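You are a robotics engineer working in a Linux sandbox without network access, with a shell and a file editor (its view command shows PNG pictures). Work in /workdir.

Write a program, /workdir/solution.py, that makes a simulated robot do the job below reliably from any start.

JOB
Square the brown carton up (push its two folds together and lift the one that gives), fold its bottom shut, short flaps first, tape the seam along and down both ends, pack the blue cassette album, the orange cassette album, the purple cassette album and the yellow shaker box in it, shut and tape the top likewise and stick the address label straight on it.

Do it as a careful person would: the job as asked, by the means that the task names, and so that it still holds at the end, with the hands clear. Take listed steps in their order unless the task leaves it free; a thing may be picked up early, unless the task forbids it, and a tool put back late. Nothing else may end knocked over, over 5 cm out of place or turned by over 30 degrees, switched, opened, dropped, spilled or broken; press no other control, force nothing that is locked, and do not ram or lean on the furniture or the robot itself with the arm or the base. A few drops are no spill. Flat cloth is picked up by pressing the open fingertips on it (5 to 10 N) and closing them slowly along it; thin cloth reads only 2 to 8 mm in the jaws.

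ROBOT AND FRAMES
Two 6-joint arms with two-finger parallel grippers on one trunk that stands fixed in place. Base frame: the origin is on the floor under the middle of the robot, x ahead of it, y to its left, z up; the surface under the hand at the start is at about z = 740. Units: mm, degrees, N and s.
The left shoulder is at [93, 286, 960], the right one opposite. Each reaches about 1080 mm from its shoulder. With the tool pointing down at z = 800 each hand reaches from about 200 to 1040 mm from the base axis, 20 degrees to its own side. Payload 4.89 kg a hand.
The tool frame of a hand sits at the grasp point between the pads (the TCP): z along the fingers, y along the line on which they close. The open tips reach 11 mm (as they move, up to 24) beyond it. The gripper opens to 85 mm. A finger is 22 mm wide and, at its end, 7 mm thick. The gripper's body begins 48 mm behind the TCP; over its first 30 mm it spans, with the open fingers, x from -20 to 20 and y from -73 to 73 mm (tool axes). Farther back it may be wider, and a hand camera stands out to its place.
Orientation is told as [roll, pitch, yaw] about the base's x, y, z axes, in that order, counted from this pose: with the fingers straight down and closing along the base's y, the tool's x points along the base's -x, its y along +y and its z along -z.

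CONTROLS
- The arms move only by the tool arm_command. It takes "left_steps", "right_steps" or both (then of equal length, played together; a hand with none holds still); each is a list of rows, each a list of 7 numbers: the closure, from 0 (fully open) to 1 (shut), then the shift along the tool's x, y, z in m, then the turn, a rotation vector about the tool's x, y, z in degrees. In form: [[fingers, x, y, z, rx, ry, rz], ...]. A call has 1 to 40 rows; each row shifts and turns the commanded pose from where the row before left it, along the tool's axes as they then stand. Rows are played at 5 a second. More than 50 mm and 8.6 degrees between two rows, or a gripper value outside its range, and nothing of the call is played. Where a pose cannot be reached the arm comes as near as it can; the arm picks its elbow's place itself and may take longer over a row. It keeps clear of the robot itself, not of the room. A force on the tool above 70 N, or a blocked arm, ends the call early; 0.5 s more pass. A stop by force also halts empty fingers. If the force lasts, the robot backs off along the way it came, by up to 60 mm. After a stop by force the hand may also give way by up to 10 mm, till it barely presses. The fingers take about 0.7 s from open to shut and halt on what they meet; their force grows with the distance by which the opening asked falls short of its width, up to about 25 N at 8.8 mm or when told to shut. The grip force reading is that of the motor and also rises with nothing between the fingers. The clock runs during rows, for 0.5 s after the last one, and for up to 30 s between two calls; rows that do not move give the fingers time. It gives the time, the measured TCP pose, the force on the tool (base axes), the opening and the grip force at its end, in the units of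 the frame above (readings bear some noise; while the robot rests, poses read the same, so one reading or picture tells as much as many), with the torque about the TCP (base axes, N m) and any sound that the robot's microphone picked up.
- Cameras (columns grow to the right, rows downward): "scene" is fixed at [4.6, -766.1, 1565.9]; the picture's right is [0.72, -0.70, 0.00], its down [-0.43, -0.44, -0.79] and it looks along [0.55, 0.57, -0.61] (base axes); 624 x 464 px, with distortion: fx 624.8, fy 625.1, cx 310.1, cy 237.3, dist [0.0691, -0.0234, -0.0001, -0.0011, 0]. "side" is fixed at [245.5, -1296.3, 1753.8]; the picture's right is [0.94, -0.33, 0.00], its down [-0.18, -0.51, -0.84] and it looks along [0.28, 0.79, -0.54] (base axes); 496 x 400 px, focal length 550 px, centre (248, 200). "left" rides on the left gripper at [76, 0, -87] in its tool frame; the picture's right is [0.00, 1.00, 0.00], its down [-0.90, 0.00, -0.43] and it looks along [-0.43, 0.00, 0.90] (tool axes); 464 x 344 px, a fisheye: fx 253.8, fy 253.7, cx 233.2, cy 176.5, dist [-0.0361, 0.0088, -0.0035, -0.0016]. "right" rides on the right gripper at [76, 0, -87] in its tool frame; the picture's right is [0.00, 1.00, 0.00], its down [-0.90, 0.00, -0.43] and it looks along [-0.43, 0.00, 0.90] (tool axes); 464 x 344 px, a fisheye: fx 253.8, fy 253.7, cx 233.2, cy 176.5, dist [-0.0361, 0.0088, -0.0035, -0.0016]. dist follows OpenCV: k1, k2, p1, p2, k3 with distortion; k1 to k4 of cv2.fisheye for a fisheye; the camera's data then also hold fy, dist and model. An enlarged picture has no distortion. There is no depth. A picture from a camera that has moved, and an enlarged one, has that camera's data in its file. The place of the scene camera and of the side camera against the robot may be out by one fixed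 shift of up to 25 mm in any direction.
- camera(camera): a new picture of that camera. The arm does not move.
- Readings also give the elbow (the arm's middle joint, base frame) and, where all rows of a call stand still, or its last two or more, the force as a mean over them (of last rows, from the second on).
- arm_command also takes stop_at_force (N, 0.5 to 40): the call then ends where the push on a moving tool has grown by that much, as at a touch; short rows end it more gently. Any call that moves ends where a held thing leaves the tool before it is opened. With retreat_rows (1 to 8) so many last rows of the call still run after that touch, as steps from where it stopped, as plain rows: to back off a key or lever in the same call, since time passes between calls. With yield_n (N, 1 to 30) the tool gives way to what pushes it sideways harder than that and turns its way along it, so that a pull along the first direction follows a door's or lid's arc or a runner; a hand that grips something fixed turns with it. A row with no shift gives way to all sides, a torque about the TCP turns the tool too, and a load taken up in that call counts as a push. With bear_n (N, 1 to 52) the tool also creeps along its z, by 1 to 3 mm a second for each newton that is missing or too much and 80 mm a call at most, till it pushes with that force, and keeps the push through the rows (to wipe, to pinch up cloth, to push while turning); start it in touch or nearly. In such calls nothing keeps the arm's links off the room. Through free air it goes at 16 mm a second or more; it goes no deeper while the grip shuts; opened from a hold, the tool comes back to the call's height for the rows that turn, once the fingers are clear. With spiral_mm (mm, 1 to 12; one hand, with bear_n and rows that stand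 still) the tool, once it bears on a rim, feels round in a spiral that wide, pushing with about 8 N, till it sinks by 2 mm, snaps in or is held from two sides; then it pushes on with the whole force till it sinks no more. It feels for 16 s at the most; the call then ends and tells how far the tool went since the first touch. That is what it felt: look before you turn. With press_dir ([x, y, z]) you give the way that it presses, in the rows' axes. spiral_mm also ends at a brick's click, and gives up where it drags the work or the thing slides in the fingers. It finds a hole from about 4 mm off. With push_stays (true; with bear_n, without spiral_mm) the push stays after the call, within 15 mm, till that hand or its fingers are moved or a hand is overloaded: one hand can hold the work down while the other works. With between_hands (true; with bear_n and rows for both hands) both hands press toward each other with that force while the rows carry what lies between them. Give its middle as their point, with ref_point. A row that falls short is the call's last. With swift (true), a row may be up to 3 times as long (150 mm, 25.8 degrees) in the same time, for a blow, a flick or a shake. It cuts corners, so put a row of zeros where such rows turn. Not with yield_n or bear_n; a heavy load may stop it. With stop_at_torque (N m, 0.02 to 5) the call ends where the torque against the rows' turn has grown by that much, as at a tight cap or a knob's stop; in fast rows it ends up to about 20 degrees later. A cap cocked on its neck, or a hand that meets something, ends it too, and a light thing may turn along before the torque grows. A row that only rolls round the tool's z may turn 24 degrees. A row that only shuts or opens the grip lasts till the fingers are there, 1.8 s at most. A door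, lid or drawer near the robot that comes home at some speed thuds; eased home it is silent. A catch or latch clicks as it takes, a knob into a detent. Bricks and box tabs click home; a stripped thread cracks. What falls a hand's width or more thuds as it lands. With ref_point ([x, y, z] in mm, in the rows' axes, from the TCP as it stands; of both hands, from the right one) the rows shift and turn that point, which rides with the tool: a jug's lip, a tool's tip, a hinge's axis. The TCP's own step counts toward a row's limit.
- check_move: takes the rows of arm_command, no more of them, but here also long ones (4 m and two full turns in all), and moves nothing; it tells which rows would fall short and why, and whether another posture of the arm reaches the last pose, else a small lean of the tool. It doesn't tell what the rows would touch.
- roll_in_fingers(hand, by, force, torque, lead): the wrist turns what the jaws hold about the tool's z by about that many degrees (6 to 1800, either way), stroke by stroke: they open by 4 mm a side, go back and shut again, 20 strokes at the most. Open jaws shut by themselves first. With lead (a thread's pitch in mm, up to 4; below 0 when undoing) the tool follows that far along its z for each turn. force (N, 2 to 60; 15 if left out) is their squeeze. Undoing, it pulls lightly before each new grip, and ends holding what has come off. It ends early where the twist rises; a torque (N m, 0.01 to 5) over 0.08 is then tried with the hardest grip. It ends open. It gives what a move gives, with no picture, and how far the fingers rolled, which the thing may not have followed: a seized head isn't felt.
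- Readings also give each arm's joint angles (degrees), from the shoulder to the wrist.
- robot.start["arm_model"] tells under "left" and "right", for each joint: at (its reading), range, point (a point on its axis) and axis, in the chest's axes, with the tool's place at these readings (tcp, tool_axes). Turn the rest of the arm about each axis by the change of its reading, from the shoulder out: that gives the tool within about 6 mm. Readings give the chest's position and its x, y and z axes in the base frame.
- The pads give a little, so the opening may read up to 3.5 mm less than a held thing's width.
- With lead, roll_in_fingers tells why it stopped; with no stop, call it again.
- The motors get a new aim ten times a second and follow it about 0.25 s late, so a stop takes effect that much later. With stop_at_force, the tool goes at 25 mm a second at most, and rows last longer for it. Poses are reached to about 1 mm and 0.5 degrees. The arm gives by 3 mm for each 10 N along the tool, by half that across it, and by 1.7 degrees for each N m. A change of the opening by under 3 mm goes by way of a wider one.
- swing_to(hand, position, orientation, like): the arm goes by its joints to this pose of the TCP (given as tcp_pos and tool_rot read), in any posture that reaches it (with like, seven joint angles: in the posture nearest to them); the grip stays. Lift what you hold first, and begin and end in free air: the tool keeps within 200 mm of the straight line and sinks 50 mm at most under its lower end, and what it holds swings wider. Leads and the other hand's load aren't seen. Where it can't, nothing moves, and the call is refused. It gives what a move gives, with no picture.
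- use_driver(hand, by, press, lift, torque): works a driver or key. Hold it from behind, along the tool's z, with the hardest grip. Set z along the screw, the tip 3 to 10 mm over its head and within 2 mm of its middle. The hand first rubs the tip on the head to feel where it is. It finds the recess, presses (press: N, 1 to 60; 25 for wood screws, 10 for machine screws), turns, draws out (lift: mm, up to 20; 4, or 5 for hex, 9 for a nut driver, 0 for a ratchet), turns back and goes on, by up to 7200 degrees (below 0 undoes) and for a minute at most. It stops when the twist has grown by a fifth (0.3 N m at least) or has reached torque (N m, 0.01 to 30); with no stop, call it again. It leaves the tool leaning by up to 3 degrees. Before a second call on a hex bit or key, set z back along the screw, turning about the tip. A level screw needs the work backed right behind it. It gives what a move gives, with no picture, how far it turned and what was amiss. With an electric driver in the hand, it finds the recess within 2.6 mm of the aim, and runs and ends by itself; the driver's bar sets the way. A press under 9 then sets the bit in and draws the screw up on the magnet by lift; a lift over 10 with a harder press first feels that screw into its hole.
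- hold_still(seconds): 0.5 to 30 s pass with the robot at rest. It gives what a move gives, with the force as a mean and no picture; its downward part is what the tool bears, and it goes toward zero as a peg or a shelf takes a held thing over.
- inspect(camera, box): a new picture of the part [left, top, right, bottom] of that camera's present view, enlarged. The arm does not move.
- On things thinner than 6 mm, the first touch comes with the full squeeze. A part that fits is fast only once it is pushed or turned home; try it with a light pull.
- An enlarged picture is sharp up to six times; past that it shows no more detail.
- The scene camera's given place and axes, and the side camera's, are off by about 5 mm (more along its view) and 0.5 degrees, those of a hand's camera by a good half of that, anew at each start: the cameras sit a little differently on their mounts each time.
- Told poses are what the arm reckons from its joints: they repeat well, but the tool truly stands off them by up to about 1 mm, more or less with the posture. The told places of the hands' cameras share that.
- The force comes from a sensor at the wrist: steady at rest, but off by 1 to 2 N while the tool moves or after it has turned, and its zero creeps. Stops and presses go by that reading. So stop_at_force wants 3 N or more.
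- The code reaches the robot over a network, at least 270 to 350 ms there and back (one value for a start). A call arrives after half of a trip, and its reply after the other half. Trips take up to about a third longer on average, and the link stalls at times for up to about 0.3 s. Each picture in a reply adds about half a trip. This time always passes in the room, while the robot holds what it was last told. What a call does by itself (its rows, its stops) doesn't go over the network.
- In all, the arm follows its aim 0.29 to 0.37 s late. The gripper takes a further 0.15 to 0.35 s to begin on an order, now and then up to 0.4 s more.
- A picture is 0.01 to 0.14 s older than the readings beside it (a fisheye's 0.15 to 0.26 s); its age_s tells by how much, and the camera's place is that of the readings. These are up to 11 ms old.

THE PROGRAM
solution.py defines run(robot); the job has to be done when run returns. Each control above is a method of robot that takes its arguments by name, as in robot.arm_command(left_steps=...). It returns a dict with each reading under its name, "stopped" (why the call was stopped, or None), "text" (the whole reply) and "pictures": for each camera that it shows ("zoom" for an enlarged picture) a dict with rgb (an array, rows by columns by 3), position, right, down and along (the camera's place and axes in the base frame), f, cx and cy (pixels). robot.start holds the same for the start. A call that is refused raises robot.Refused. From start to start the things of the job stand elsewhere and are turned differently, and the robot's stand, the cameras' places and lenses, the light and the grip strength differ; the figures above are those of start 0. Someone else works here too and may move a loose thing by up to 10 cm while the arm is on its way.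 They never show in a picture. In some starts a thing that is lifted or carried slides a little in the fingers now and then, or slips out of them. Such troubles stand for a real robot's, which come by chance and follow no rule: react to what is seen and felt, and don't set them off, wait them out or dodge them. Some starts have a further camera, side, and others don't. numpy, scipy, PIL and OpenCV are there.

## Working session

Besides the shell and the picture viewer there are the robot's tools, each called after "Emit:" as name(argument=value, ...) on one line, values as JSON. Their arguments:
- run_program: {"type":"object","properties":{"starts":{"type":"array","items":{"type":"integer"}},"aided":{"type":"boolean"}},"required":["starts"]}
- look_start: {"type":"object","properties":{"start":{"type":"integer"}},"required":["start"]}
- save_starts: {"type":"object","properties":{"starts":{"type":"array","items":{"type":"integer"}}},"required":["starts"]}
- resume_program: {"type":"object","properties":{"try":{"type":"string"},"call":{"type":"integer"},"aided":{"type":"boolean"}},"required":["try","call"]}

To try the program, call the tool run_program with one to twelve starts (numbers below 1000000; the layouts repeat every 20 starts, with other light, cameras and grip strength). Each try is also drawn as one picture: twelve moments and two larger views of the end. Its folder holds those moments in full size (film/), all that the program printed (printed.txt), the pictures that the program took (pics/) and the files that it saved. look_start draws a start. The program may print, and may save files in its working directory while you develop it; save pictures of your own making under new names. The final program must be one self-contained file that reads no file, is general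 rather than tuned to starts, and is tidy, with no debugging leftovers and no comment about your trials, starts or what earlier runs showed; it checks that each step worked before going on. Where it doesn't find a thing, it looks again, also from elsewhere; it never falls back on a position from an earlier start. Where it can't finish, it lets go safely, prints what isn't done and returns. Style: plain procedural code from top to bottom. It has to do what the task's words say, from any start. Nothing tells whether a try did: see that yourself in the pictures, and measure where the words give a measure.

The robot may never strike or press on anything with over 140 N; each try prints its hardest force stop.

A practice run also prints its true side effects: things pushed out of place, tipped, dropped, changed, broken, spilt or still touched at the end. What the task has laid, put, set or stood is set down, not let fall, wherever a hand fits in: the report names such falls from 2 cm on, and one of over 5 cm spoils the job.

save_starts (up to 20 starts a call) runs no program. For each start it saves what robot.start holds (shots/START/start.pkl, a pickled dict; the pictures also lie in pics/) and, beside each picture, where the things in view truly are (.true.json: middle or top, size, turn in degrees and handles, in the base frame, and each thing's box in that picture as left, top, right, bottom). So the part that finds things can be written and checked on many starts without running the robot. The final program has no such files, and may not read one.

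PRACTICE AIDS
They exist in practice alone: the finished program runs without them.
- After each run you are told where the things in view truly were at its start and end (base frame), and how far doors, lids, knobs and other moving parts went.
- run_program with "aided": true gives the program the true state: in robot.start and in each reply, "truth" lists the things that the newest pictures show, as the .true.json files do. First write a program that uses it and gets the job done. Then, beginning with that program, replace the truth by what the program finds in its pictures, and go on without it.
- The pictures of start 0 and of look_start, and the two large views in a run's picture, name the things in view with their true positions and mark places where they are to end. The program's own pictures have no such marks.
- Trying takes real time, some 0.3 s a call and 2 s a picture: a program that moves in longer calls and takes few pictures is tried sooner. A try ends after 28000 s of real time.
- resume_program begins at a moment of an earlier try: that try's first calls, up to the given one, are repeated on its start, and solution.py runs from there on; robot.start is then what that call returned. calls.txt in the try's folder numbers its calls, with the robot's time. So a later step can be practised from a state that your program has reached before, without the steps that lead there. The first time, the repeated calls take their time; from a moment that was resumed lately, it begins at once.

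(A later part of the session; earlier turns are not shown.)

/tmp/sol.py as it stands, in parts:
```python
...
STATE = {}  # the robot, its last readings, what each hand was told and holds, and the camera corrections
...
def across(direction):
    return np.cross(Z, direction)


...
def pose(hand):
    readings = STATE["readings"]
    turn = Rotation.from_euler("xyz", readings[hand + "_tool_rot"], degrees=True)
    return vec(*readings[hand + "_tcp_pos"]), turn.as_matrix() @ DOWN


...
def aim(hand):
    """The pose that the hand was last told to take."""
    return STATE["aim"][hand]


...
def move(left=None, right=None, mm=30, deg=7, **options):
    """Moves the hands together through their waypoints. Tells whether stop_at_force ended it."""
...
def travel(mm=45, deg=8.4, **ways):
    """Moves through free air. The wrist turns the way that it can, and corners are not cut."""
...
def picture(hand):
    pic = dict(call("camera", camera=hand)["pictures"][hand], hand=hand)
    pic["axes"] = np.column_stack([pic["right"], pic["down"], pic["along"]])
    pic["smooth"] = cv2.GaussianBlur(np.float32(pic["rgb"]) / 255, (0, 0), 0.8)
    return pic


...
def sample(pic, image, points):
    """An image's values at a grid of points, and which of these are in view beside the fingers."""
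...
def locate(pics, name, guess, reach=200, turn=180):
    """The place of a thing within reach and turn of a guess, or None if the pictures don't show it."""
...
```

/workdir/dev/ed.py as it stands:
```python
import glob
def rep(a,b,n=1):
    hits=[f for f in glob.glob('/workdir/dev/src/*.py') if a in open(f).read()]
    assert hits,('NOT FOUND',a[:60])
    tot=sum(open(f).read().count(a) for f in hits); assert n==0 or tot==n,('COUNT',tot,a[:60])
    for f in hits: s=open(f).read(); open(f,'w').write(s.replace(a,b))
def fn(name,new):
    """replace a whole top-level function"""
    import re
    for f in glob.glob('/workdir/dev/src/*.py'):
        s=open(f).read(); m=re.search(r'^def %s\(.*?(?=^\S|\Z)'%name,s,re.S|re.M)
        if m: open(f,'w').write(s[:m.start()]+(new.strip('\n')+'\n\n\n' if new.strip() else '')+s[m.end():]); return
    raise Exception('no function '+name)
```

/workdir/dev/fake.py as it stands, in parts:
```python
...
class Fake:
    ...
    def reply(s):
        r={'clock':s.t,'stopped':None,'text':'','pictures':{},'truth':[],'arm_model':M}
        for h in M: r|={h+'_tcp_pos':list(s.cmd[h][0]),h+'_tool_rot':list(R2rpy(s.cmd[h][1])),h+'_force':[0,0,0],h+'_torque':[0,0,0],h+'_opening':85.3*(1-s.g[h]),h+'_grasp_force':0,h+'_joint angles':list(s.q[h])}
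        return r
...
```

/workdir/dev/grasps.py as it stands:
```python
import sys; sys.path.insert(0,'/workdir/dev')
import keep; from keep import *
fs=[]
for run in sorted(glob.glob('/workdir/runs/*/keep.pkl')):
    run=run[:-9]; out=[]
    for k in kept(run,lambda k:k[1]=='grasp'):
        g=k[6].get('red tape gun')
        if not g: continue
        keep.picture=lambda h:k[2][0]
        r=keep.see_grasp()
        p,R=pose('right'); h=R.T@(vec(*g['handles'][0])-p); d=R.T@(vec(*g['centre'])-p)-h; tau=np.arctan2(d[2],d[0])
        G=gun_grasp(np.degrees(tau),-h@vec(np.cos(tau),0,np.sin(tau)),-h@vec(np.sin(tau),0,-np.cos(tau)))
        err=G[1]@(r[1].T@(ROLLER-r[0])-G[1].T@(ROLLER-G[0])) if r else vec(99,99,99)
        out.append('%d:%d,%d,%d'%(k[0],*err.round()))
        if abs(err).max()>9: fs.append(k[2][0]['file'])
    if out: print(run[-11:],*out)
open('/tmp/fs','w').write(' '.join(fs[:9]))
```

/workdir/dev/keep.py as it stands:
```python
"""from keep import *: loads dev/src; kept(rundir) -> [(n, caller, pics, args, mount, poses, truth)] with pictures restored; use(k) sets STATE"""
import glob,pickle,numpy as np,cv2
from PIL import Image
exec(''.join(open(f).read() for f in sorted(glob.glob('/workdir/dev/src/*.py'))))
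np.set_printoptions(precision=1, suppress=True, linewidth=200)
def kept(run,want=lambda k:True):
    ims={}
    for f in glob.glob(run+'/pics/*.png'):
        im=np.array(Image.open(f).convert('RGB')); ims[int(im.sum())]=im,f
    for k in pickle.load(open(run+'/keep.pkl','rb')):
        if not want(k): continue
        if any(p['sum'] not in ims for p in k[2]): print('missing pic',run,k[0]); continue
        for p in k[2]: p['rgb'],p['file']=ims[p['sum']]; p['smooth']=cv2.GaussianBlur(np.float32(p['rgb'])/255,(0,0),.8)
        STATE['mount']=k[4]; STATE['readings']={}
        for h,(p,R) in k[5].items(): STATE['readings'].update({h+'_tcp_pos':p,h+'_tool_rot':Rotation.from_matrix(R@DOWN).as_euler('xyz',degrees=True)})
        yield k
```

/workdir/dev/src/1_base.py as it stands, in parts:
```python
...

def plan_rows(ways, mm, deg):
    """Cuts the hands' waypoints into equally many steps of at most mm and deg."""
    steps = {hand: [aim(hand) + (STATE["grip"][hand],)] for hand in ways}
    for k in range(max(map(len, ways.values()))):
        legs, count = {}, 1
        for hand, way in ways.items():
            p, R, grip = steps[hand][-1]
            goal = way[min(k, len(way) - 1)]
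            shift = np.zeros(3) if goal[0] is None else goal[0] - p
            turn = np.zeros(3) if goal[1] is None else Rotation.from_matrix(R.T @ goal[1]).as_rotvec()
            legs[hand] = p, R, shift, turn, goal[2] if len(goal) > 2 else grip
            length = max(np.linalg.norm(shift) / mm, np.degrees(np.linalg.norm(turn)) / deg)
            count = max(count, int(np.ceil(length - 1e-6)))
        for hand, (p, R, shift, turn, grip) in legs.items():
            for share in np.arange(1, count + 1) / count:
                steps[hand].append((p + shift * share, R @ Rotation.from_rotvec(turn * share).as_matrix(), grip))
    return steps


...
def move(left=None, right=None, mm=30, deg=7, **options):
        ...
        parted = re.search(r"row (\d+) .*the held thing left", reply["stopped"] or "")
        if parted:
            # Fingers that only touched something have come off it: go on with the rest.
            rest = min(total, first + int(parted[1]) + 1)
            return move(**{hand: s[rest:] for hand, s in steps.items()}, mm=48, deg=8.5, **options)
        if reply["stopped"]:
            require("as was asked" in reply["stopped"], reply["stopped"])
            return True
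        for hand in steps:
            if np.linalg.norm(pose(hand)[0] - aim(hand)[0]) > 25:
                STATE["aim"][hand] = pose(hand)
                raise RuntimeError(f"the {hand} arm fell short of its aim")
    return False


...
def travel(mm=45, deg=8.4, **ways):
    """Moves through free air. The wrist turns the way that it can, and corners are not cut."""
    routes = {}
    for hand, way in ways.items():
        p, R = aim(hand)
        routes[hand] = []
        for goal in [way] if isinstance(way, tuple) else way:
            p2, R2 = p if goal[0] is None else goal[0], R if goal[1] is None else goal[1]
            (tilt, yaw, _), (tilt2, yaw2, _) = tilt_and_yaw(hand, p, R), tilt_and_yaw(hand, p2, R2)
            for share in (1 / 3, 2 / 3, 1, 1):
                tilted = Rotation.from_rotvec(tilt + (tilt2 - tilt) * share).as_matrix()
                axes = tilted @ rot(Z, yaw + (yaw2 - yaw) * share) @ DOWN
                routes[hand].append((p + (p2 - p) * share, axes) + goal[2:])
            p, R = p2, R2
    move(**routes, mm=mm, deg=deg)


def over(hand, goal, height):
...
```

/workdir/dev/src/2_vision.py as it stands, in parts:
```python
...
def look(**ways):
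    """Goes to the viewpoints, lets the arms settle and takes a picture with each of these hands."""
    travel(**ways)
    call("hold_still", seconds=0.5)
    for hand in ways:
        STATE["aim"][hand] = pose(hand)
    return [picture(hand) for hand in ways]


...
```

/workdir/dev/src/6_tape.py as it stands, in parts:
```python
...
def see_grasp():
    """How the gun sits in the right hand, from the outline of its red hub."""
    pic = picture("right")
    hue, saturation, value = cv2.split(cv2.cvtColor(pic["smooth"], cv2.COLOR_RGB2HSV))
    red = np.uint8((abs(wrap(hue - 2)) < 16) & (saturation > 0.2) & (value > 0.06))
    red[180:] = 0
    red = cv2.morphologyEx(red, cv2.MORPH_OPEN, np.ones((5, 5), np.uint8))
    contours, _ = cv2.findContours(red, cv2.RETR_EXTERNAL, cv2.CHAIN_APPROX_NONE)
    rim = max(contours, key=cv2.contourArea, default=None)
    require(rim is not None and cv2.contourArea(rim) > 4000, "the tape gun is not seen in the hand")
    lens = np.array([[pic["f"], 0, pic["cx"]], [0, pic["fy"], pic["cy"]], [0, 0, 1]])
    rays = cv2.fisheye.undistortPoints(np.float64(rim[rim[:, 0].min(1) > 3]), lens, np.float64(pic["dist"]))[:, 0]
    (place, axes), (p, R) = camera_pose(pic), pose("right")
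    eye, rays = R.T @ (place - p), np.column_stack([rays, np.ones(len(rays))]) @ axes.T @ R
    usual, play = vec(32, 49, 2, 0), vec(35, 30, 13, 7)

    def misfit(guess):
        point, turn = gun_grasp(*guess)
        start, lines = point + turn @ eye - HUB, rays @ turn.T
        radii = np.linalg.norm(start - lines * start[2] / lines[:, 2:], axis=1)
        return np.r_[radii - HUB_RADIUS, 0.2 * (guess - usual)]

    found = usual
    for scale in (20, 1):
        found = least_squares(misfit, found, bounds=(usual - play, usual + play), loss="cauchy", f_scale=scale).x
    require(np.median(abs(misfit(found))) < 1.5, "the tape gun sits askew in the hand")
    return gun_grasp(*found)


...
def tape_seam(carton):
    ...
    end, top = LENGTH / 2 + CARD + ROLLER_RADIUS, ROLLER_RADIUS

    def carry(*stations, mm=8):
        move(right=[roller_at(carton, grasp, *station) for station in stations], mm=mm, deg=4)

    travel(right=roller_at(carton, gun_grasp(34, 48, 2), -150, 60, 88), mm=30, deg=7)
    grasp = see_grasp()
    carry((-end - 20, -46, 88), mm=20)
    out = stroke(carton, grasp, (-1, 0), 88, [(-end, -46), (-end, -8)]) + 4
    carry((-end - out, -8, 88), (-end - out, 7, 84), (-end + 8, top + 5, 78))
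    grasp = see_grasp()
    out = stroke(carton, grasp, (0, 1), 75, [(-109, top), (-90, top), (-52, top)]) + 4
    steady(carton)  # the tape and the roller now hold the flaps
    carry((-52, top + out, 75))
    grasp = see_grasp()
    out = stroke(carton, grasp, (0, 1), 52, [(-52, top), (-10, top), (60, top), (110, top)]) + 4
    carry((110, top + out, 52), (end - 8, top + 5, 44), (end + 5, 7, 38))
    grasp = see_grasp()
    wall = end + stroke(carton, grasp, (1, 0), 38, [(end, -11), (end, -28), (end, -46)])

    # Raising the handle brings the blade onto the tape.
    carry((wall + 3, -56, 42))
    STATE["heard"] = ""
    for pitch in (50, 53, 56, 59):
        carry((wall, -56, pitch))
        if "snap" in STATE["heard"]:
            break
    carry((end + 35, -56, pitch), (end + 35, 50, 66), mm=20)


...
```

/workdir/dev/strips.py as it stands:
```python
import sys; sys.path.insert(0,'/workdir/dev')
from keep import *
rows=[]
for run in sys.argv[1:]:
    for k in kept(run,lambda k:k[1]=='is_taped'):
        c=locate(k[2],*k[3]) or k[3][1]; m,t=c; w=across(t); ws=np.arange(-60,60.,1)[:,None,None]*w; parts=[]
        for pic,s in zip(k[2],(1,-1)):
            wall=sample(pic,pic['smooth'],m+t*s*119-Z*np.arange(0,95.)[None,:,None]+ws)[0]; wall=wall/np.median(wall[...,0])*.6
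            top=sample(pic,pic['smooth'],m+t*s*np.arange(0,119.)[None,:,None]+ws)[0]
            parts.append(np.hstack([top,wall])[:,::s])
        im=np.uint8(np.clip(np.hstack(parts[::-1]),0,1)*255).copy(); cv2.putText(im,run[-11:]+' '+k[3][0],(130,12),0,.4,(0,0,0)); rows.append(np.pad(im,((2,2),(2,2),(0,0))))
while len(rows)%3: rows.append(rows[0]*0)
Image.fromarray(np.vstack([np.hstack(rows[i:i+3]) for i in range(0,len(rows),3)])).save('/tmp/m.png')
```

View /tmp/m.png

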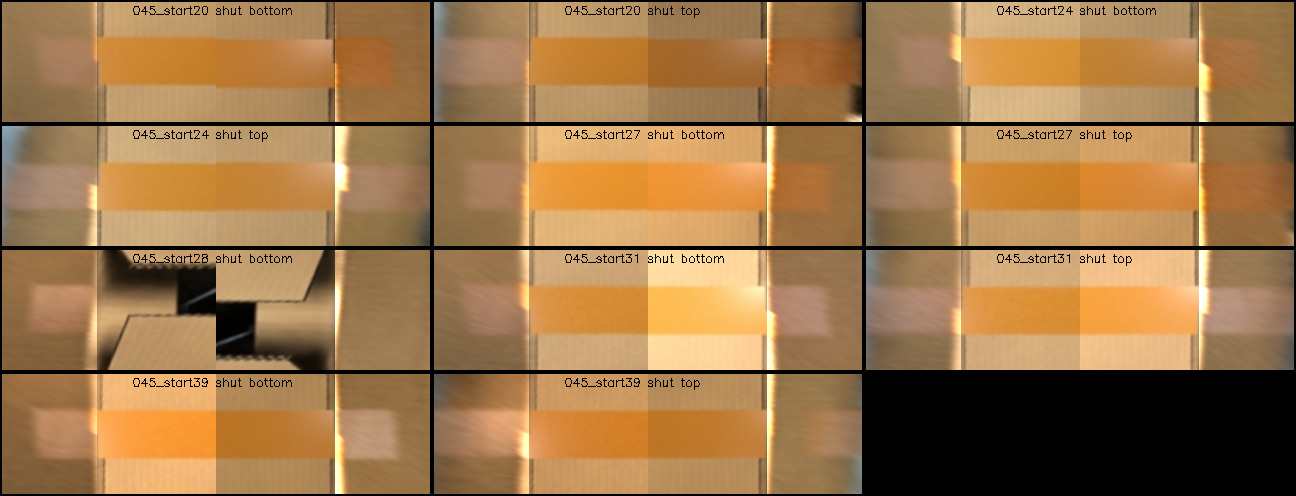

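```bash
cd /workdir
cat > /tmp/e.py <<'E'
import sys; sys.path.insert(0,'/workdir/dev')
from ed import *
rep('''    move(**routes, mm=mm, deg=deg)
''','''    move(**routes, mm=mm, deg=deg)
    take_bearings(*ways)
''')
rep('''def plan_rows(''','''def take_bearings(*hands):
    """Rows are relative, so small errors add up. Hands at rest in free air count on from their readings."""
    STATE["aim"].update({hand: pose(hand) for hand in hands})


def plan_rows(''')
rep('''    for hand in ways:
        STATE["aim"][hand] = pose(hand)
    return [picture''','''    take_bearings(*ways)
    return [picture''')
rep('''    pic = picture("right")
    hue''','''    take_bearings("right")
    pic = picture("right")
    hue''')
rep('''        for hand in steps:
            if np.linalg.norm(pose(hand)[0] - aim(hand)[0]) > 25:
                STATE["aim"][hand] = pose(hand)
                raise RuntimeError(f"the {hand} arm fell short of its aim")
''','''        if "out of reach" in reply["text"] or any(np.linalg.norm(pose(hand)[0] - aim(hand)[0]) > 25 for hand in steps):
            take_bearings(*steps)
            raise RuntimeError("an arm fell short of its aim")
''')
rep('(-end, -46), (-end, -8)]','(-end, -46), (-end, -11)]')
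rep('carry((-end - out, -8, 88)','carry((-end - out, -11, 88)')
rep('[(end, -11), (end, -28), (end, -46)]','[(end, -13), (end, -30), (end, -47)]')
rep('''    carry((wall + 3, -56, 42))
    STATE["heard"] = ""
    for pitch in (50, 53, 56, 59):
        carry((wall, -56, pitch))''','''    STATE["heard"] = ""
    for pitch in range(44, 60, 3):
        carry((wall, -47, pitch, (-3, 0)))''')
rep('(end + 35, -56, pitch)','(end + 35, -47, pitch)')
E
python3 /tmp/e.py; cat > /tmp/h.py <<'E'
import sys; sys.path.insert(0,'/workdir/dev')
from keep import *
for run in sys.argv[1:]:
    for k in kept(run,lambda k:k[1]=='is_taped'):
        c=locate(k[2],*k[3]) or k[3][1]; m,t=c; w=across(t); out=[]
        for pic,s in zip(k[2],(1,-1)):
            spots=[(m+t*s*a,t) for a in (10,50,90,106)]+[(m+t*s*119-Z*d,Z) for d in (16,30,46)]
            for p,d in spots:
                tape,card=(np.median(sample(pic,np.log(pic['smooth']+.02),p+np.array(ws)[:,None,None]*w+np.arange(-3,4)[:,None]*d)[0],axis=(0,1)) for ws in (range(-18,19,2),[*range(-40,-29),*range(30,41)]))
                x=(tape-card)*100; out.append('%d/%d'%(x[0]-x[1],x[2]-x[1]))
            out.append('|')
        print(run[-2:],*out)
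E
python3 /tmp/h.py runs/045_start{20,24,27,28,31,39}; grep -h -A1 "pic .* is_still_there" runs/045_start*/log.txt | grep -v "^--" | paste - - | sed -E 's/.*is_still_there:[0-9]+<([a-z_]+:[0-9]+)\s+LOC ([a-z ]+) (ok|NONE) .* s([-0-9.]+) q([0-9.]+) (err \[ *([-0-9.]+) +([-0-9.]+) *\])?.*/\1_\2 ; \3 \4 \5 \7 \8/' | grep -v "carton" | awk -F';' '{split($2,a," "); e=(a[4]==""?"?":sprintf("%.0f",sqrt(a[4]^2+a[5]^2))); r[$1]=r[$1] " " (a[1]=="ok"?"":"N") a[2] "/" a[3] "/" e} END{for(k in r) print k, r[k]}' | sed 's/0\././g' | sort
```

```text
20 20/-52 18/-34 12/-12 11/-11 14/-19 14/-16 14/-15 | 21/-65 20/-62 19/-53 19/-46 5/9 4/10 3/9 |
20 21/-52 19/-37 14/-17 14/-16 13/-13 13/-12 14/-13 | 22/-63 21/-60 19/-50 19/-44 4/10 3/11 3/13 |
24 20/-56 18/-41 14/-20 14/-18 12/-2 11/0 10/1 | 20/-63 19/-59 17/-45 16/-33 4/11 5/13 4/12 |
24 20/-55 18/-42 15/-23 14/-18 3/16 1/18 3/16 | 21/-62 20/-57 18/-43 17/-31 3/13 1/15 2/15 |
27 19/-55 17/-41 14/-22 13/-21 13/-17 12/-12 11/-10 | 20/-69 20/-65 18/-53 18/-44 3/13 2/14 2/15 |
27 20/-57 18/-42 15/-25 15/-23 12/-13 12/-10 11/-8 | 21/-69 20/-65 19/-52 17/-44 2/15 0/13 1/15 |
28 3/-9 -1/0 0/1 -3/3 0/0 0/0 -1/-1 | -11/23 -2/1 -1/3 -3/0 3/13 1/15 2/16 |
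31 15/-49 12/-39 6/-18 1/-14 1/17 -1/17 -2/18 | 21/-64 20/-61 18/-45 16/-34 5/10 2/14 3/16 |
31 19/-58 18/-47 14/-26 12/-18 -1/17 -2/17 0/14 | 21/-63 20/-59 19/-45 17/-34 2/14 2/15 1/16 |
39 20/-63 19/-52 15/-29 13/-21 -2/19 -4/20 -3/22 | 20/-64 19/-59 16/-37 12/-23 0/13 0/14 1/14 |
39 21/-63 19/-53 17/-33 15/-26 0/0 0/0 7/-1 | 21/-63 20/-54 16/-29 13/-13 0/12 0/16 0/15 |
grasp_gun:869_tape gun   .39/.99/2 .38/.98/1 .39/.99/0 .39/.99/1 .44/.99/1 .42/.98/0 .39/.84/0 .41/.96/2 .41/.96/1 .43/1.00/1 .46/.98/1
pick_item:1073_blue album   .27/.94/15 .35/1.00/2 N.24/.73/36 .32/.82/20 .21/1.00/1
pick_item:1073_orange album   .39/.94/16 .40/1.00/2 .41/.94/15 .58/1.00/1 .34/1.00/1
pick_item:1073_purple album   .24/.91/16 .29/1.00/2 .14/1.00/1 .34/.98/1 .18/1.00/1
pick_item:1073_yellow shaker   .55/1.00/2 .58/1.00/1 .53/1.00/1 .71/.96/1 .41/1.00/2
pick_label:1143_label   .47/.88/3 .50/.89/2 .49/.83/1 .48/.89/1 .47/.86/2
place_item:1096_open top   N.27/.46/2 N.41/.55/5 N.29/.51/4 .53/.72/33 N.31/.51/2 N.40/.54/2 .30/.58/2 .58/.72/27 N.30/.48/128 N.41/.45/2 N.23/.37/119 .56/.77/27 N.27/.52/2 N.37/.52/3 N.28/.55/5 .57/.77/31 N.27/.46/4 N.42/.49/4 .31/.57/5 .47/.69/11
place_item:1098_open top   N.23/.35/69 N.23/.39/49 N.27/.42/4 N.31/.08/60 N.24/.32/51 N.24/.38/7 N.32/.45/5 N.33/.15/50 N.22/.35/9 N.22/.46/70 N.25/.38/21 N.32/.14/53 N.22/.36/5 N.22/.36/5 N.28/.37/22 N.33/.17/58 N.21/.33/7 N.22/.36/32 N.28/.38/23 N.29/.12/54
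```

```bash
cd /workdir; ls; ls dev dev/src; wc -l dev/src/*; cat build.sh
```

```text
build.sh
dev
mk.sh
mont.py
pics
runs
shots
solution.py
start0
dev:
ed.py
fake.py
flaplib.py
fliplib.py
grasps.py
grid.py
gunlib.py
keep.py
kin.py
lay.py
lib0.py
off.py
packlib.py
src
strips.py
wrap.py

dev/src:
1_base.py
2_vision.py
3_things.py
4_square.py
5_flaps.py
6_tape.py
7_pack.py
8_label.py
9_run.py
  265 dev/src/1_base.py
  198 dev/src/2_vision.py
  108 dev/src/3_things.py
  176 dev/src/4_square.py
   80 dev/src/5_flaps.py
  189 dev/src/6_tape.py
  119 dev/src/7_pack.py
   60 dev/src/8_label.py
   23 dev/src/9_run.py
 1218 total
#!/bin/bash
# build.sh final | dev | resume RUN CALL  (code on stdin)
cd /workdir; cat dev/src/*.py > solution.py
[ "$1" != final ] && cat dev/wrap.py >> solution.py
[ "$1" = resume ] && python3 -c "
import pickle,base64,sys
s=pickle.load(open('runs/$2/snap.pkl','rb')); k=max(k for k in s if k<=$3); line,loc,st=s[k]
code=sys.stdin.read()
if k!=$3: code='STATE[\"aim\"]={h:pose(h) for h in SIDE}\n'+code
print('SNAPN=$3\nSNAP=%r\nCODE=%r'%(base64.b64encode(pickle.dumps(s[k])),code))" >> solution.py
python3 -c "import ast;ast.parse(open('solution.py').read())"
```

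```bash
cd /workdir; cat dev/src/1_*.py dev/src/2_*.py
```

```text
"""Builds, packs, tapes and labels a carton with two arms.

Units are mm, degrees and N, in the base frame. A hand's waypoint is (position, axes) or
(position, axes, closure), where None keeps the present value. The place of a thing is
(point, direction). For the carton, t runs along its seam toward the left arm and
w = Z x t runs across it toward the right arm.
"""
import re

import cv2
import numpy as np
from scipy.optimize import least_squares
from scipy.spatial.transform import Rotation

X, Y, Z = np.eye(3)
SIDE = {"left": 1, "right": -1}
DOWN = np.diag([-1.0, 1.0, -1.0])  # tool axes with the fingers straight down
BENCH = 740.0
CLEAR = BENCH + 320  # the fingers pass over everything at this height
SHOULDER = {hand: np.array([60.0, 420 * side, 960]) for hand, side in SIDE.items()}
REACH = 880  # of the wrist from the shoulder, with the elbow still bent
STATE = {}  # the robot, its last readings, what each hand was told and holds, and the camera corrections


class Slipped(RuntimeError):
    """What a hand held has left its fingers."""


# ---------------------------------------------------------------- geometry

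def vec(*values):
    return np.array(values, float)


def unit(v):
    return v / np.linalg.norm(v, axis=-1, keepdims=True)


def sin(degrees):
    return np.sin(np.radians(degrees))


def cos(degrees):
    return np.cos(np.radians(degrees))


def rot(axis, degrees):
    return Rotation.from_rotvec(unit(axis) * np.radians(degrees)).as_matrix()


def heading(yaw):
    return vec(cos(yaw), sin(yaw), 0)


def yaw_of(direction):
    return np.degrees(np.arctan2(direction[1], direction[0]))


def wrap(angle, period=360):
    return (angle + period / 2) % period - period / 2


def across(direction):
    return np.cross(Z, direction)


def at_height(point, z):
    return vec(point[0], point[1], z)


def frame(z, x=None, y=None):
    """Tool axes with the fingers along z and x (or y) as near as can be to the one given."""
    z = unit(z)
    y = unit(np.cross(z, x) if y is None else y - z * (y @ z))
    return np.column_stack([np.cross(y, z), y, z])


def lean(toward, degrees):
    """Tool axes with the fingers down, and wrist and camera leaning toward a direction."""
    return frame(-Z * cos(degrees) - unit(toward) * sin(degrees), x=toward)


def shifted(waypoint, by):
    return (waypoint[0] + by,) + waypoint[1:]


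def closure(gap):
    return 1 - gap / 85


def require(condition, trouble):
    if not condition:
        raise RuntimeError(trouble)


# ---------------------------------------------------------------- moving the arms

def call(control, **arguments):
    reply = getattr(STATE["robot"], control)(**arguments)
    if control != "camera":
        STATE["readings"] = reply
    STATE["heard"] += " ".join(re.findall(r"heard: (.*)", reply["text"])) + " "
    return reply


def pose(hand):
    readings = STATE["readings"]
    turn = Rotation.from_euler("xyz", readings[hand + "_tool_rot"], degrees=True)
    return vec(*readings[hand + "_tcp_pos"]), turn.as_matrix() @ DOWN


def force(hand):
    return vec(*STATE["readings"][hand + "_force"])


def opening(hand):
    return STATE["readings"][hand + "_opening"]


def aim(hand):
    """The pose that the hand was last told to take."""
    return STATE["aim"][hand]


def take_bearings(*hands):
    """Rows are relative, so small errors add up. Hands at rest in free air count on from their readings."""
    STATE["aim"].update({hand: pose(hand) for hand in hands})


def plan_rows(ways, mm, deg):
    """Cuts the hands' waypoints into equally many steps of at most mm and deg."""
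    steps = {hand: [aim(hand) + (STATE["grip"][hand],)] for hand in ways}
    for k in range(max(map(len, ways.values()))):
        legs, count = {}, 1
        for hand, way in ways.items():
            p, R, grip = steps[hand][-1]
            goal = way[min(k, len(way) - 1)]
            shift = np.zeros(3) if goal[0] is None else goal[0] - p
            turn = np.zeros(3) if goal[1] is None else Rotation.from_matrix(R.T @ goal[1]).as_rotvec()
            legs[hand] = p, R, shift, turn, goal[2] if len(goal) > 2 else grip
            length = max(np.linalg.norm(shift) / mm, np.degrees(np.linalg.norm(turn)) / deg)
            count = max(count, int(np.ceil(length - 1e-6)))
        for hand, (p, R, shift, turn, grip) in legs.items():
            for share in np.arange(1, count + 1) / count:
                steps[hand].append((p + shift * share, R @ Rotation.from_rotvec(turn * share).as_matrix(), grip))
    return steps


def row(a, b):
    shift = a[1].T @ (b[0] - a[0]) / 1000
    turn = np.degrees(Rotation.from_matrix(a[1].T @ b[1]).as_rotvec())
    return [float(v) for v in (b[2], *shift, *turn)]


def move(left=None, right=None, mm=30, deg=7, **options):
    """Moves the hands together through their waypoints. Tells whether stop_at_force ended it."""
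    ways = {hand: [way] if isinstance(way, tuple) else way
            for hand, way in (("left", left), ("right", right)) if way is not None}
    steps = plan_rows(ways, mm, deg)
    total = len(next(iter(steps.values()))) - 1
    for first in range(0, total, 40):
        last = min(first + 40, total)
        rows = {hand + "_steps": [row(s[i], s[i + 1]) for i in range(first, last)] for hand, s in steps.items()}
        reply = call("arm_command", **rows, **options)
        for hand, s in steps.items():
            STATE["aim"][hand] = pose(hand) if reply["stopped"] else s[last][:2]
            STATE["grip"][hand] = s[last][2]
        for hand, width in STATE["holding"].items():
            if opening(hand) < width / 2:
                del STATE["holding"][hand]
                raise Slipped(f"the {hand} hand lost what it held")
        parted = re.search(r"row (\d+) .*the held thing left", reply["stopped"] or "")
        if parted:
            # Fingers that only touched something have come off it: go on with the rest.
            rest = min(total, first + int(parted[1]) + 1)
            return move(**{hand: s[rest:] for hand, s in steps.items()}, mm=48, deg=8.5, **options)
        if reply["stopped"]:
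            require("as was asked" in reply["stopped"], reply["stopped"])
            return True
        if "out of reach" in reply["text"] or any(np.linalg.norm(pose(hand)[0] - aim(hand)[0]) > 25 for hand in steps):
            take_bearings(*steps)
            raise RuntimeError("an arm fell short of its aim")
    return False


def wrist(hand, p, R):
    """Where the wrist is, from the shoulder."""
    return p - 242 * R[:, 2] - SHOULDER[hand]


def tilt_and_yaw(hand, p, R):
    """Splits tool axes into a tilt and a yaw. Also tells how much farther the wrist could then turn."""
    axis = np.cross(-Z, R[:, 2])
    size = np.linalg.norm(axis)
    tilt = axis / max(size, 1e-9) * np.arctan2(size, -R[2, 2])
    reach = wrist(hand, p, R)[:2]
    middle = yaw_of(reach) + SIDE[hand] * np.degrees(np.arcsin(min(1, 127 / np.linalg.norm(reach))))
    turn = wrap(yaw_of(Rotation.from_rotvec(-tilt).as_matrix() @ R @ DOWN @ X) - middle)
    return tilt, middle + turn, 172 - abs(turn)


def travel(mm=45, deg=8.4, **ways):
    """Moves through free air. The wrist turns the way that it can, and corners are not cut."""
    routes = {}
    for hand, way in ways.items():
        p, R = aim(hand)
        routes[hand] = []
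        for goal in [way] if isinstance(way, tuple) else way:
            p2, R2 = p if goal[0] is None else goal[0], R if goal[1] is None else goal[1]
            (tilt, yaw, _), (tilt2, yaw2, _) = tilt_and_yaw(hand, p, R), tilt_and_yaw(hand, p2, R2)
            for share in (1 / 3, 2 / 3, 1, 1):
                tilted = Rotation.from_rotvec(tilt + (tilt2 - tilt) * share).as_matrix()
                axes = tilted @ rot(Z, yaw + (yaw2 - yaw) * share) @ DOWN
                routes[hand].append((p + (p2 - p) * share, axes) + goal[2:])
            p, R = p2, R2
    move(**routes, mm=mm, deg=deg)
    take_bearings(*ways)


def over(hand, goal, height):
    """The way to a waypoint that crosses at a given height or above."""
    start = aim(hand)[0]
    return [(at_height(start, max(start[2], height)), None),
            (at_height(goal[0], max(goal[0][2], height)),) + goal[1:], goal]


def aside(hand):
    """The way to where a hand waits, clear of the work and of the other arm."""
    return over(hand, (vec(520, 400 * SIDE[hand], CLEAR + 30), DOWN, 0), CLEAR)


def both(pairs):
    """Turns a list of {hand: waypoint} into {hand: list of waypoints}."""
    return {hand: [pair[hand] for pair in pairs] for hand in SIDE}


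def grip(**closures):
    move(**{hand: (None, None, value) for hand, value in closures.items()})


def take(width, *hands):
    """Shuts the hands. Tells whether each then holds something of about that width."""
    grip(**dict.fromkeys(hands, 1))
    held = all(abs(opening(hand) - width) < min(3.5, width / 2) for hand in hands)
    if held:
        STATE["holding"].update(dict.fromkeys(hands, width))
    return held


def let_go(gap, *hands):
    for hand in hands:
        STATE["holding"].pop(hand, None)
    grip(**dict.fromkeys(hands, closure(gap)))


def press(newtons, **zeros):
    """Lowers hands that are in touch, or nearly, till each bears that much more than its zero."""
    for _ in range(8):
        lacking = {hand: newtons - (force(hand) - zero)[2] for hand, zero in zeros.items()}
        if max(lacking.values()) < 0.2 * newtons:
            return
        move(**{hand: shifted(aim(hand), -Z * np.clip(lack / 4, 0, 2.5)) for hand, lack in lacking.items()})
    raise RuntimeError("the fingers found nothing to press on")


# ---------------------------------------------------------------- seeing with the hand cameras

CAMERA_PLACE = vec(76, 0, -87)
CAMERA_AXES = np.column_stack([Y, vec(-cos(25.5), 0, -sin(25.5)), vec(-sin(25.5), 0, cos(25.5))])
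# hue, tolerance of the hue, least saturation
COLOURS = {"brown": (32, 14, 0.25), "red": (3, 15, 0.3), "orange": (24, 10, 0.55),
           "yellow": (50, 11, 0.45), "blue": (218, 17, 0.38), "purple": (277, 28, 0.2)}


def viewpoint(hand, target, distance, yaw=0, slant=(0, 0)):
    """The waypoint from which a hand's camera sees a target, clear of the open fingers."""
    outward = unit(at_height(target - SHOULDER[hand], 0))
    for extra in np.arange(0, 1.2, 0.05):
        sight = unit(vec(slant[0], slant[1], -1) + outward * extra)
        right = heading(yaw + 90)
        right = unit(right - sight * (right @ sight))
        along = rot(right, -12) @ sight
        R = np.column_stack([right, np.cross(along, right), along]) @ CAMERA_AXES.T
        p = target - sight * distance - R @ CAMERA_PLACE
        if np.linalg.norm(wrist(hand, p, R)) < REACH:
            break
    return p, R, 0


def picture(hand):
    pic = dict(call("camera", camera=hand)["pictures"][hand], hand=hand)
    pic["axes"] = np.column_stack([pic["right"], pic["down"], pic["along"]])
    pic["smooth"] = cv2.GaussianBlur(np.float32(pic["rgb"]) / 255, (0, 0), 0.8)
    return pic


def look(**ways):
    """Goes to the viewpoints, lets the arms settle and takes a picture with each of these hands."""
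    travel(**ways)
    call("hold_still", seconds=0.5)
    take_bearings(*ways)
    return [picture(hand) for hand in ways]


def camera_pose(pic, mount=None):
    """Place and axes of a picture's camera, corrected for how it sits on its mount."""
    mount = STATE["mount"][pic["hand"]] if mount is None else mount
    turn = Rotation.from_rotvec(np.radians(mount[3:])).as_matrix()
    return pic["position"] + pic["axes"] @ mount[:3], pic["axes"] @ turn


def sample(pic, image, points):
    """An image's values at a grid of points, and which of these are in view beside the fingers."""
    place, axes = camera_pose(pic)
    x, y, z = np.moveaxis((points - place) @ axes, -1, 0)
    radius = np.hypot(x, y) + 1e-9
    angle = np.minimum(np.arctan2(radius, z), 1.3)
    scale = angle * np.polyval([*pic["dist"][::-1], 1], angle ** 2) / radius
    x, y = x * scale, y * scale
    u, v = np.float32(pic["cx"] + pic["f"] * x), np.float32(pic["cy"] + pic["fy"] * y)
    seen = (u > 2) & (u < image.shape[1] - 3) & (v > 2) & (angle < 1) & (y < np.where(abs(x) < 0.26, 0.5, 0.13))
    return cv2.remap(image, u, v, cv2.INTER_LINEAR), seen


def level_grid(middle, half, step):
    """A level square of points, with rows along x and columns along y."""
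    ticks = np.arange(-(half // step), half // step + 1) * step
    return middle + ticks[:, None, None] * X + ticks[None, :, None] * Y


def features(pic, height):
    """Sight lines (camera axes) and descriptors of the details in a picture, as seen from above."""
    place, axes = camera_pose(pic)
    grid = level_grid(place + axes[:, 2] * (height - place[2]) / axes[2, 2], 330, 0.8)
    image, _ = sample(pic, cv2.cvtColor(np.uint8(pic["rgb"]), cv2.COLOR_RGB2GRAY), grid)
    keys, descriptors = cv2.SIFT_create(contrastThreshold=0.02).detectAndCompute(image, None)
    require(len(keys) > 10, "a picture shows nothing")
    pixels = np.array([(key.pt[1] - 0.25, key.pt[0] - 0.25, 0) for key in keys])
    return unit((grid[0, 0] + pixels * 0.8 - place) @ axes), descriptors


def calibrate(pics):
    """Finds how both cameras sit on their mounts: sight lines to the same detail have to meet."""
    found = [features(pic, BENCH + 70) for pic in pics]
    matches = []
    for i in range(len(pics)):
        for j in range(i):
            for best, second in cv2.BFMatcher().knnMatch(found[i][1], found[j][1], k=2):
                if best.distance < 0.75 * second.distance:
                    matches.append((i, j, found[i][0][best.queryIdx], found[j][0][best.trainIdx]))
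    first, second, lines1, lines2 = map(np.array, zip(*matches))

    def misses(mounts):
        poses = [camera_pose(pic, mounts[:6] if pic["hand"] == "left" else mounts[6:]) for pic in pics]
        places, axes = map(np.array, zip(*poses))
        u, v = np.einsum("nij,nj->ni", axes[first], lines1), np.einsum("nij,nj->ni", axes[second], lines2)
        normal, base = np.cross(u, v), places[second] - places[first]
        size = np.linalg.norm(normal, axis=1) + 1e-9
        far1, far2 = ((np.cross(base, line) * normal).sum(1) / size ** 2 for line in (v, u))
        pixels = (base * normal).sum(1) / size / (np.hypot(far1, far2) + 1e-9) * pics[0]["f"]
        height = places[first, 2] + u[:, 2] * far1
        return pixels, (np.minimum(far1, far2) > 150) & (height > BENCH - 40) & (height < BENCH + 310)

    mounts, spread = np.zeros(12), np.tile([2.5, 2.5, 6, 0.25, 0.25, 0.25], 2)
    pixels, usable = misses(mounts)
    usable &= abs(pixels) < 8
    for scale in (2, 0.5):
        mounts = least_squares(lambda m: np.r_[misses(m)[0][usable], 0.4 * m / spread],
                               mounts, loss="cauchy", f_scale=scale).x
    STATE["mount"] = {"left": mounts[:6], "right": mounts[6:]}


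def likeness(pic, colour):
    """How well each pixel matches a colour, from 0 to 1."""
    if colour == "white":
        return pic["smooth"].min(2)
    hue, saturation, value = cv2.split(cv2.cvtColor(pic["smooth"], cv2.COLOR_RGB2HSV))
    middle, tolerance, least = COLOURS[colour]
    match = np.clip((tolerance - abs(wrap(hue - middle))) / 4, 0, 1) * np.clip((saturation - least) / 0.1, 0, 1)
    return np.float32(match * (np.clip(value / 0.1 - 0.5, 0, 1) if colour == "brown" else value))


def rectangle(length, width, middle=(0, 0, 0), sides=(X, Y, -X, -Y)):
    """An outline: rows of a point and its outward normal, in the thing's own axes."""
    half = vec(length, width, 0) / 2
    rows = []
    for normal in sides:
        count = int(np.clip(abs(half @ across(normal)) / 2, 12, 30))
        rows += [np.r_[middle + half * (normal + across(normal) * s), normal] for s in np.linspace(-0.88, 0.88, count)]
    return np.array(rows)


def circle(radius, middle):
    return np.array([np.r_[middle + heading(yaw) * radius, heading(yaw)] for yaw in range(0, 360, 8)])


def search(pics, colour, outline, around, reach, yaws):
    """The rough place at which an outline best encloses a colour, and a score from 0 to 1."""
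    step = 3
    radius = int(np.linalg.norm(outline[:, :2], axis=1).max() / step) + 5
    grid = level_grid(around, reach + radius * step, step)
    views = [sample(pic, likeness(pic, colour), grid) for pic in pics]
    like = sum(value * seen for value, seen in views) / np.maximum(sum(seen * 1 for _, seen in views), 1)
    like = cv2.GaussianBlur(np.float32(like), (0, 0), 0.8)
    outside = np.linalg.norm(grid - around, axis=2) > reach
    best = (-np.inf, around, X)
    for yaw in yaws:
        kernel = np.zeros((2 * radius + 1, 2 * radius + 1), np.float32)
        for offset in (-9, -5, 5, 9):
            points = (outline[:, :3] + offset * outline[:, 3:]) @ rot(Z, yaw).T
            cells = np.int32(np.round(points[:, :2] / step)) + radius
            np.add.at(kernel, tuple(cells.T), -np.sign(offset) / (2 * len(outline)))
        score = cv2.filter2D(like, -1, kernel, borderType=cv2.BORDER_CONSTANT) - outside
        cell = np.unravel_index(score.argmax(), score.shape)
        if score[cell] > best[0]:
            best = (score[cell], grid[cell], heading(yaw))
    return best[1:], best[0]


def fit(pics, outline, place):
    """Draws an outline onto the edges near it. Gives the place and the share that lies on an edge."""
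    point, yaw = place[0], yaw_of(place[1])
    points, normals = outline[:, :3], outline[:, 3:]
    effect = np.tile(np.column_stack([normals[:, :2], np.cross(points, normals)[:, 2]]), (len(pics), 1))
    for span in (7, 5, 4, 4):
        offsets = np.arange(-span, span + 0.1, 0.25)
        grid = point + (points[:, None] + offsets[:, None] * normals[:, None]) @ rot(Z, yaw).T
        views = [sample(pic, cv2.cvtColor(pic["smooth"], cv2.COLOR_RGB2Lab), grid) for pic in pics]
        colours = cv2.GaussianBlur(np.vstack([value for value, _ in views]), (13, 1), 2.5)
        seen = np.vstack([seen for _, seen in views]).all(1)
        strength = np.linalg.norm(np.gradient(colours, 0.25, axis=1), axis=2)
        edge, clear = offsets[strength.argmax(1)], seen & (strength.max(1) > 1)
        change = np.zeros(3)
        for scale in (span, span / 2, span / 4, span / 4):
            weight = clear / (1 + ((edge - effect @ change) / scale) ** 2)
            change = np.linalg.solve(effect.T * weight @ effect + np.diag([0.1, 0.1, 100]), effect.T * weight @ edge)
        point, yaw = point + rot(Z, yaw) @ vec(*change[:2], 0), yaw + np.degrees(change[2])
    on_edge = clear & (abs(edge - effect @ change) < 2.5)
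    return (point, heading(yaw)), on_edge.sum() / max(seen.sum(), 0.7 * len(outline))


def within(points, place, length, width):
    """Which points lie in a level rectangle."""
    offset = points - place[0]
    return (abs(offset @ place[1]) < length / 2) & (abs(offset @ across(place[1])) < width / 2)


def bare_bench(pics, grid, ring):
    """Which points of a grid have the colour that prevails in a ring of it, in enough pictures."""
    votes, views = 0, 0
    for pic in pics:
        rgb, seen = sample(pic, np.log(pic["smooth"] + 0.03), grid)
        if (seen & ring).sum() < 0.2 * ring.sum():
            continue
        tint = cv2.GaussianBlur(rgb @ vec(-0.7, -0.3, 1), (0, 0), 1)
        bench = seen & ring & (tint > np.percentile(tint[seen & ring], 60))
        tint -= np.median(tint[bench])
        light = rgb[..., 1] - np.median(rgb[bench, 1])
        votes = votes + (seen & (tint > -0.13) & (tint < 0.25) & (light > -0.8))
        views = views + seen
    return cv2.medianBlur(np.uint8(votes > 0.3 * views), 5) > 0
```

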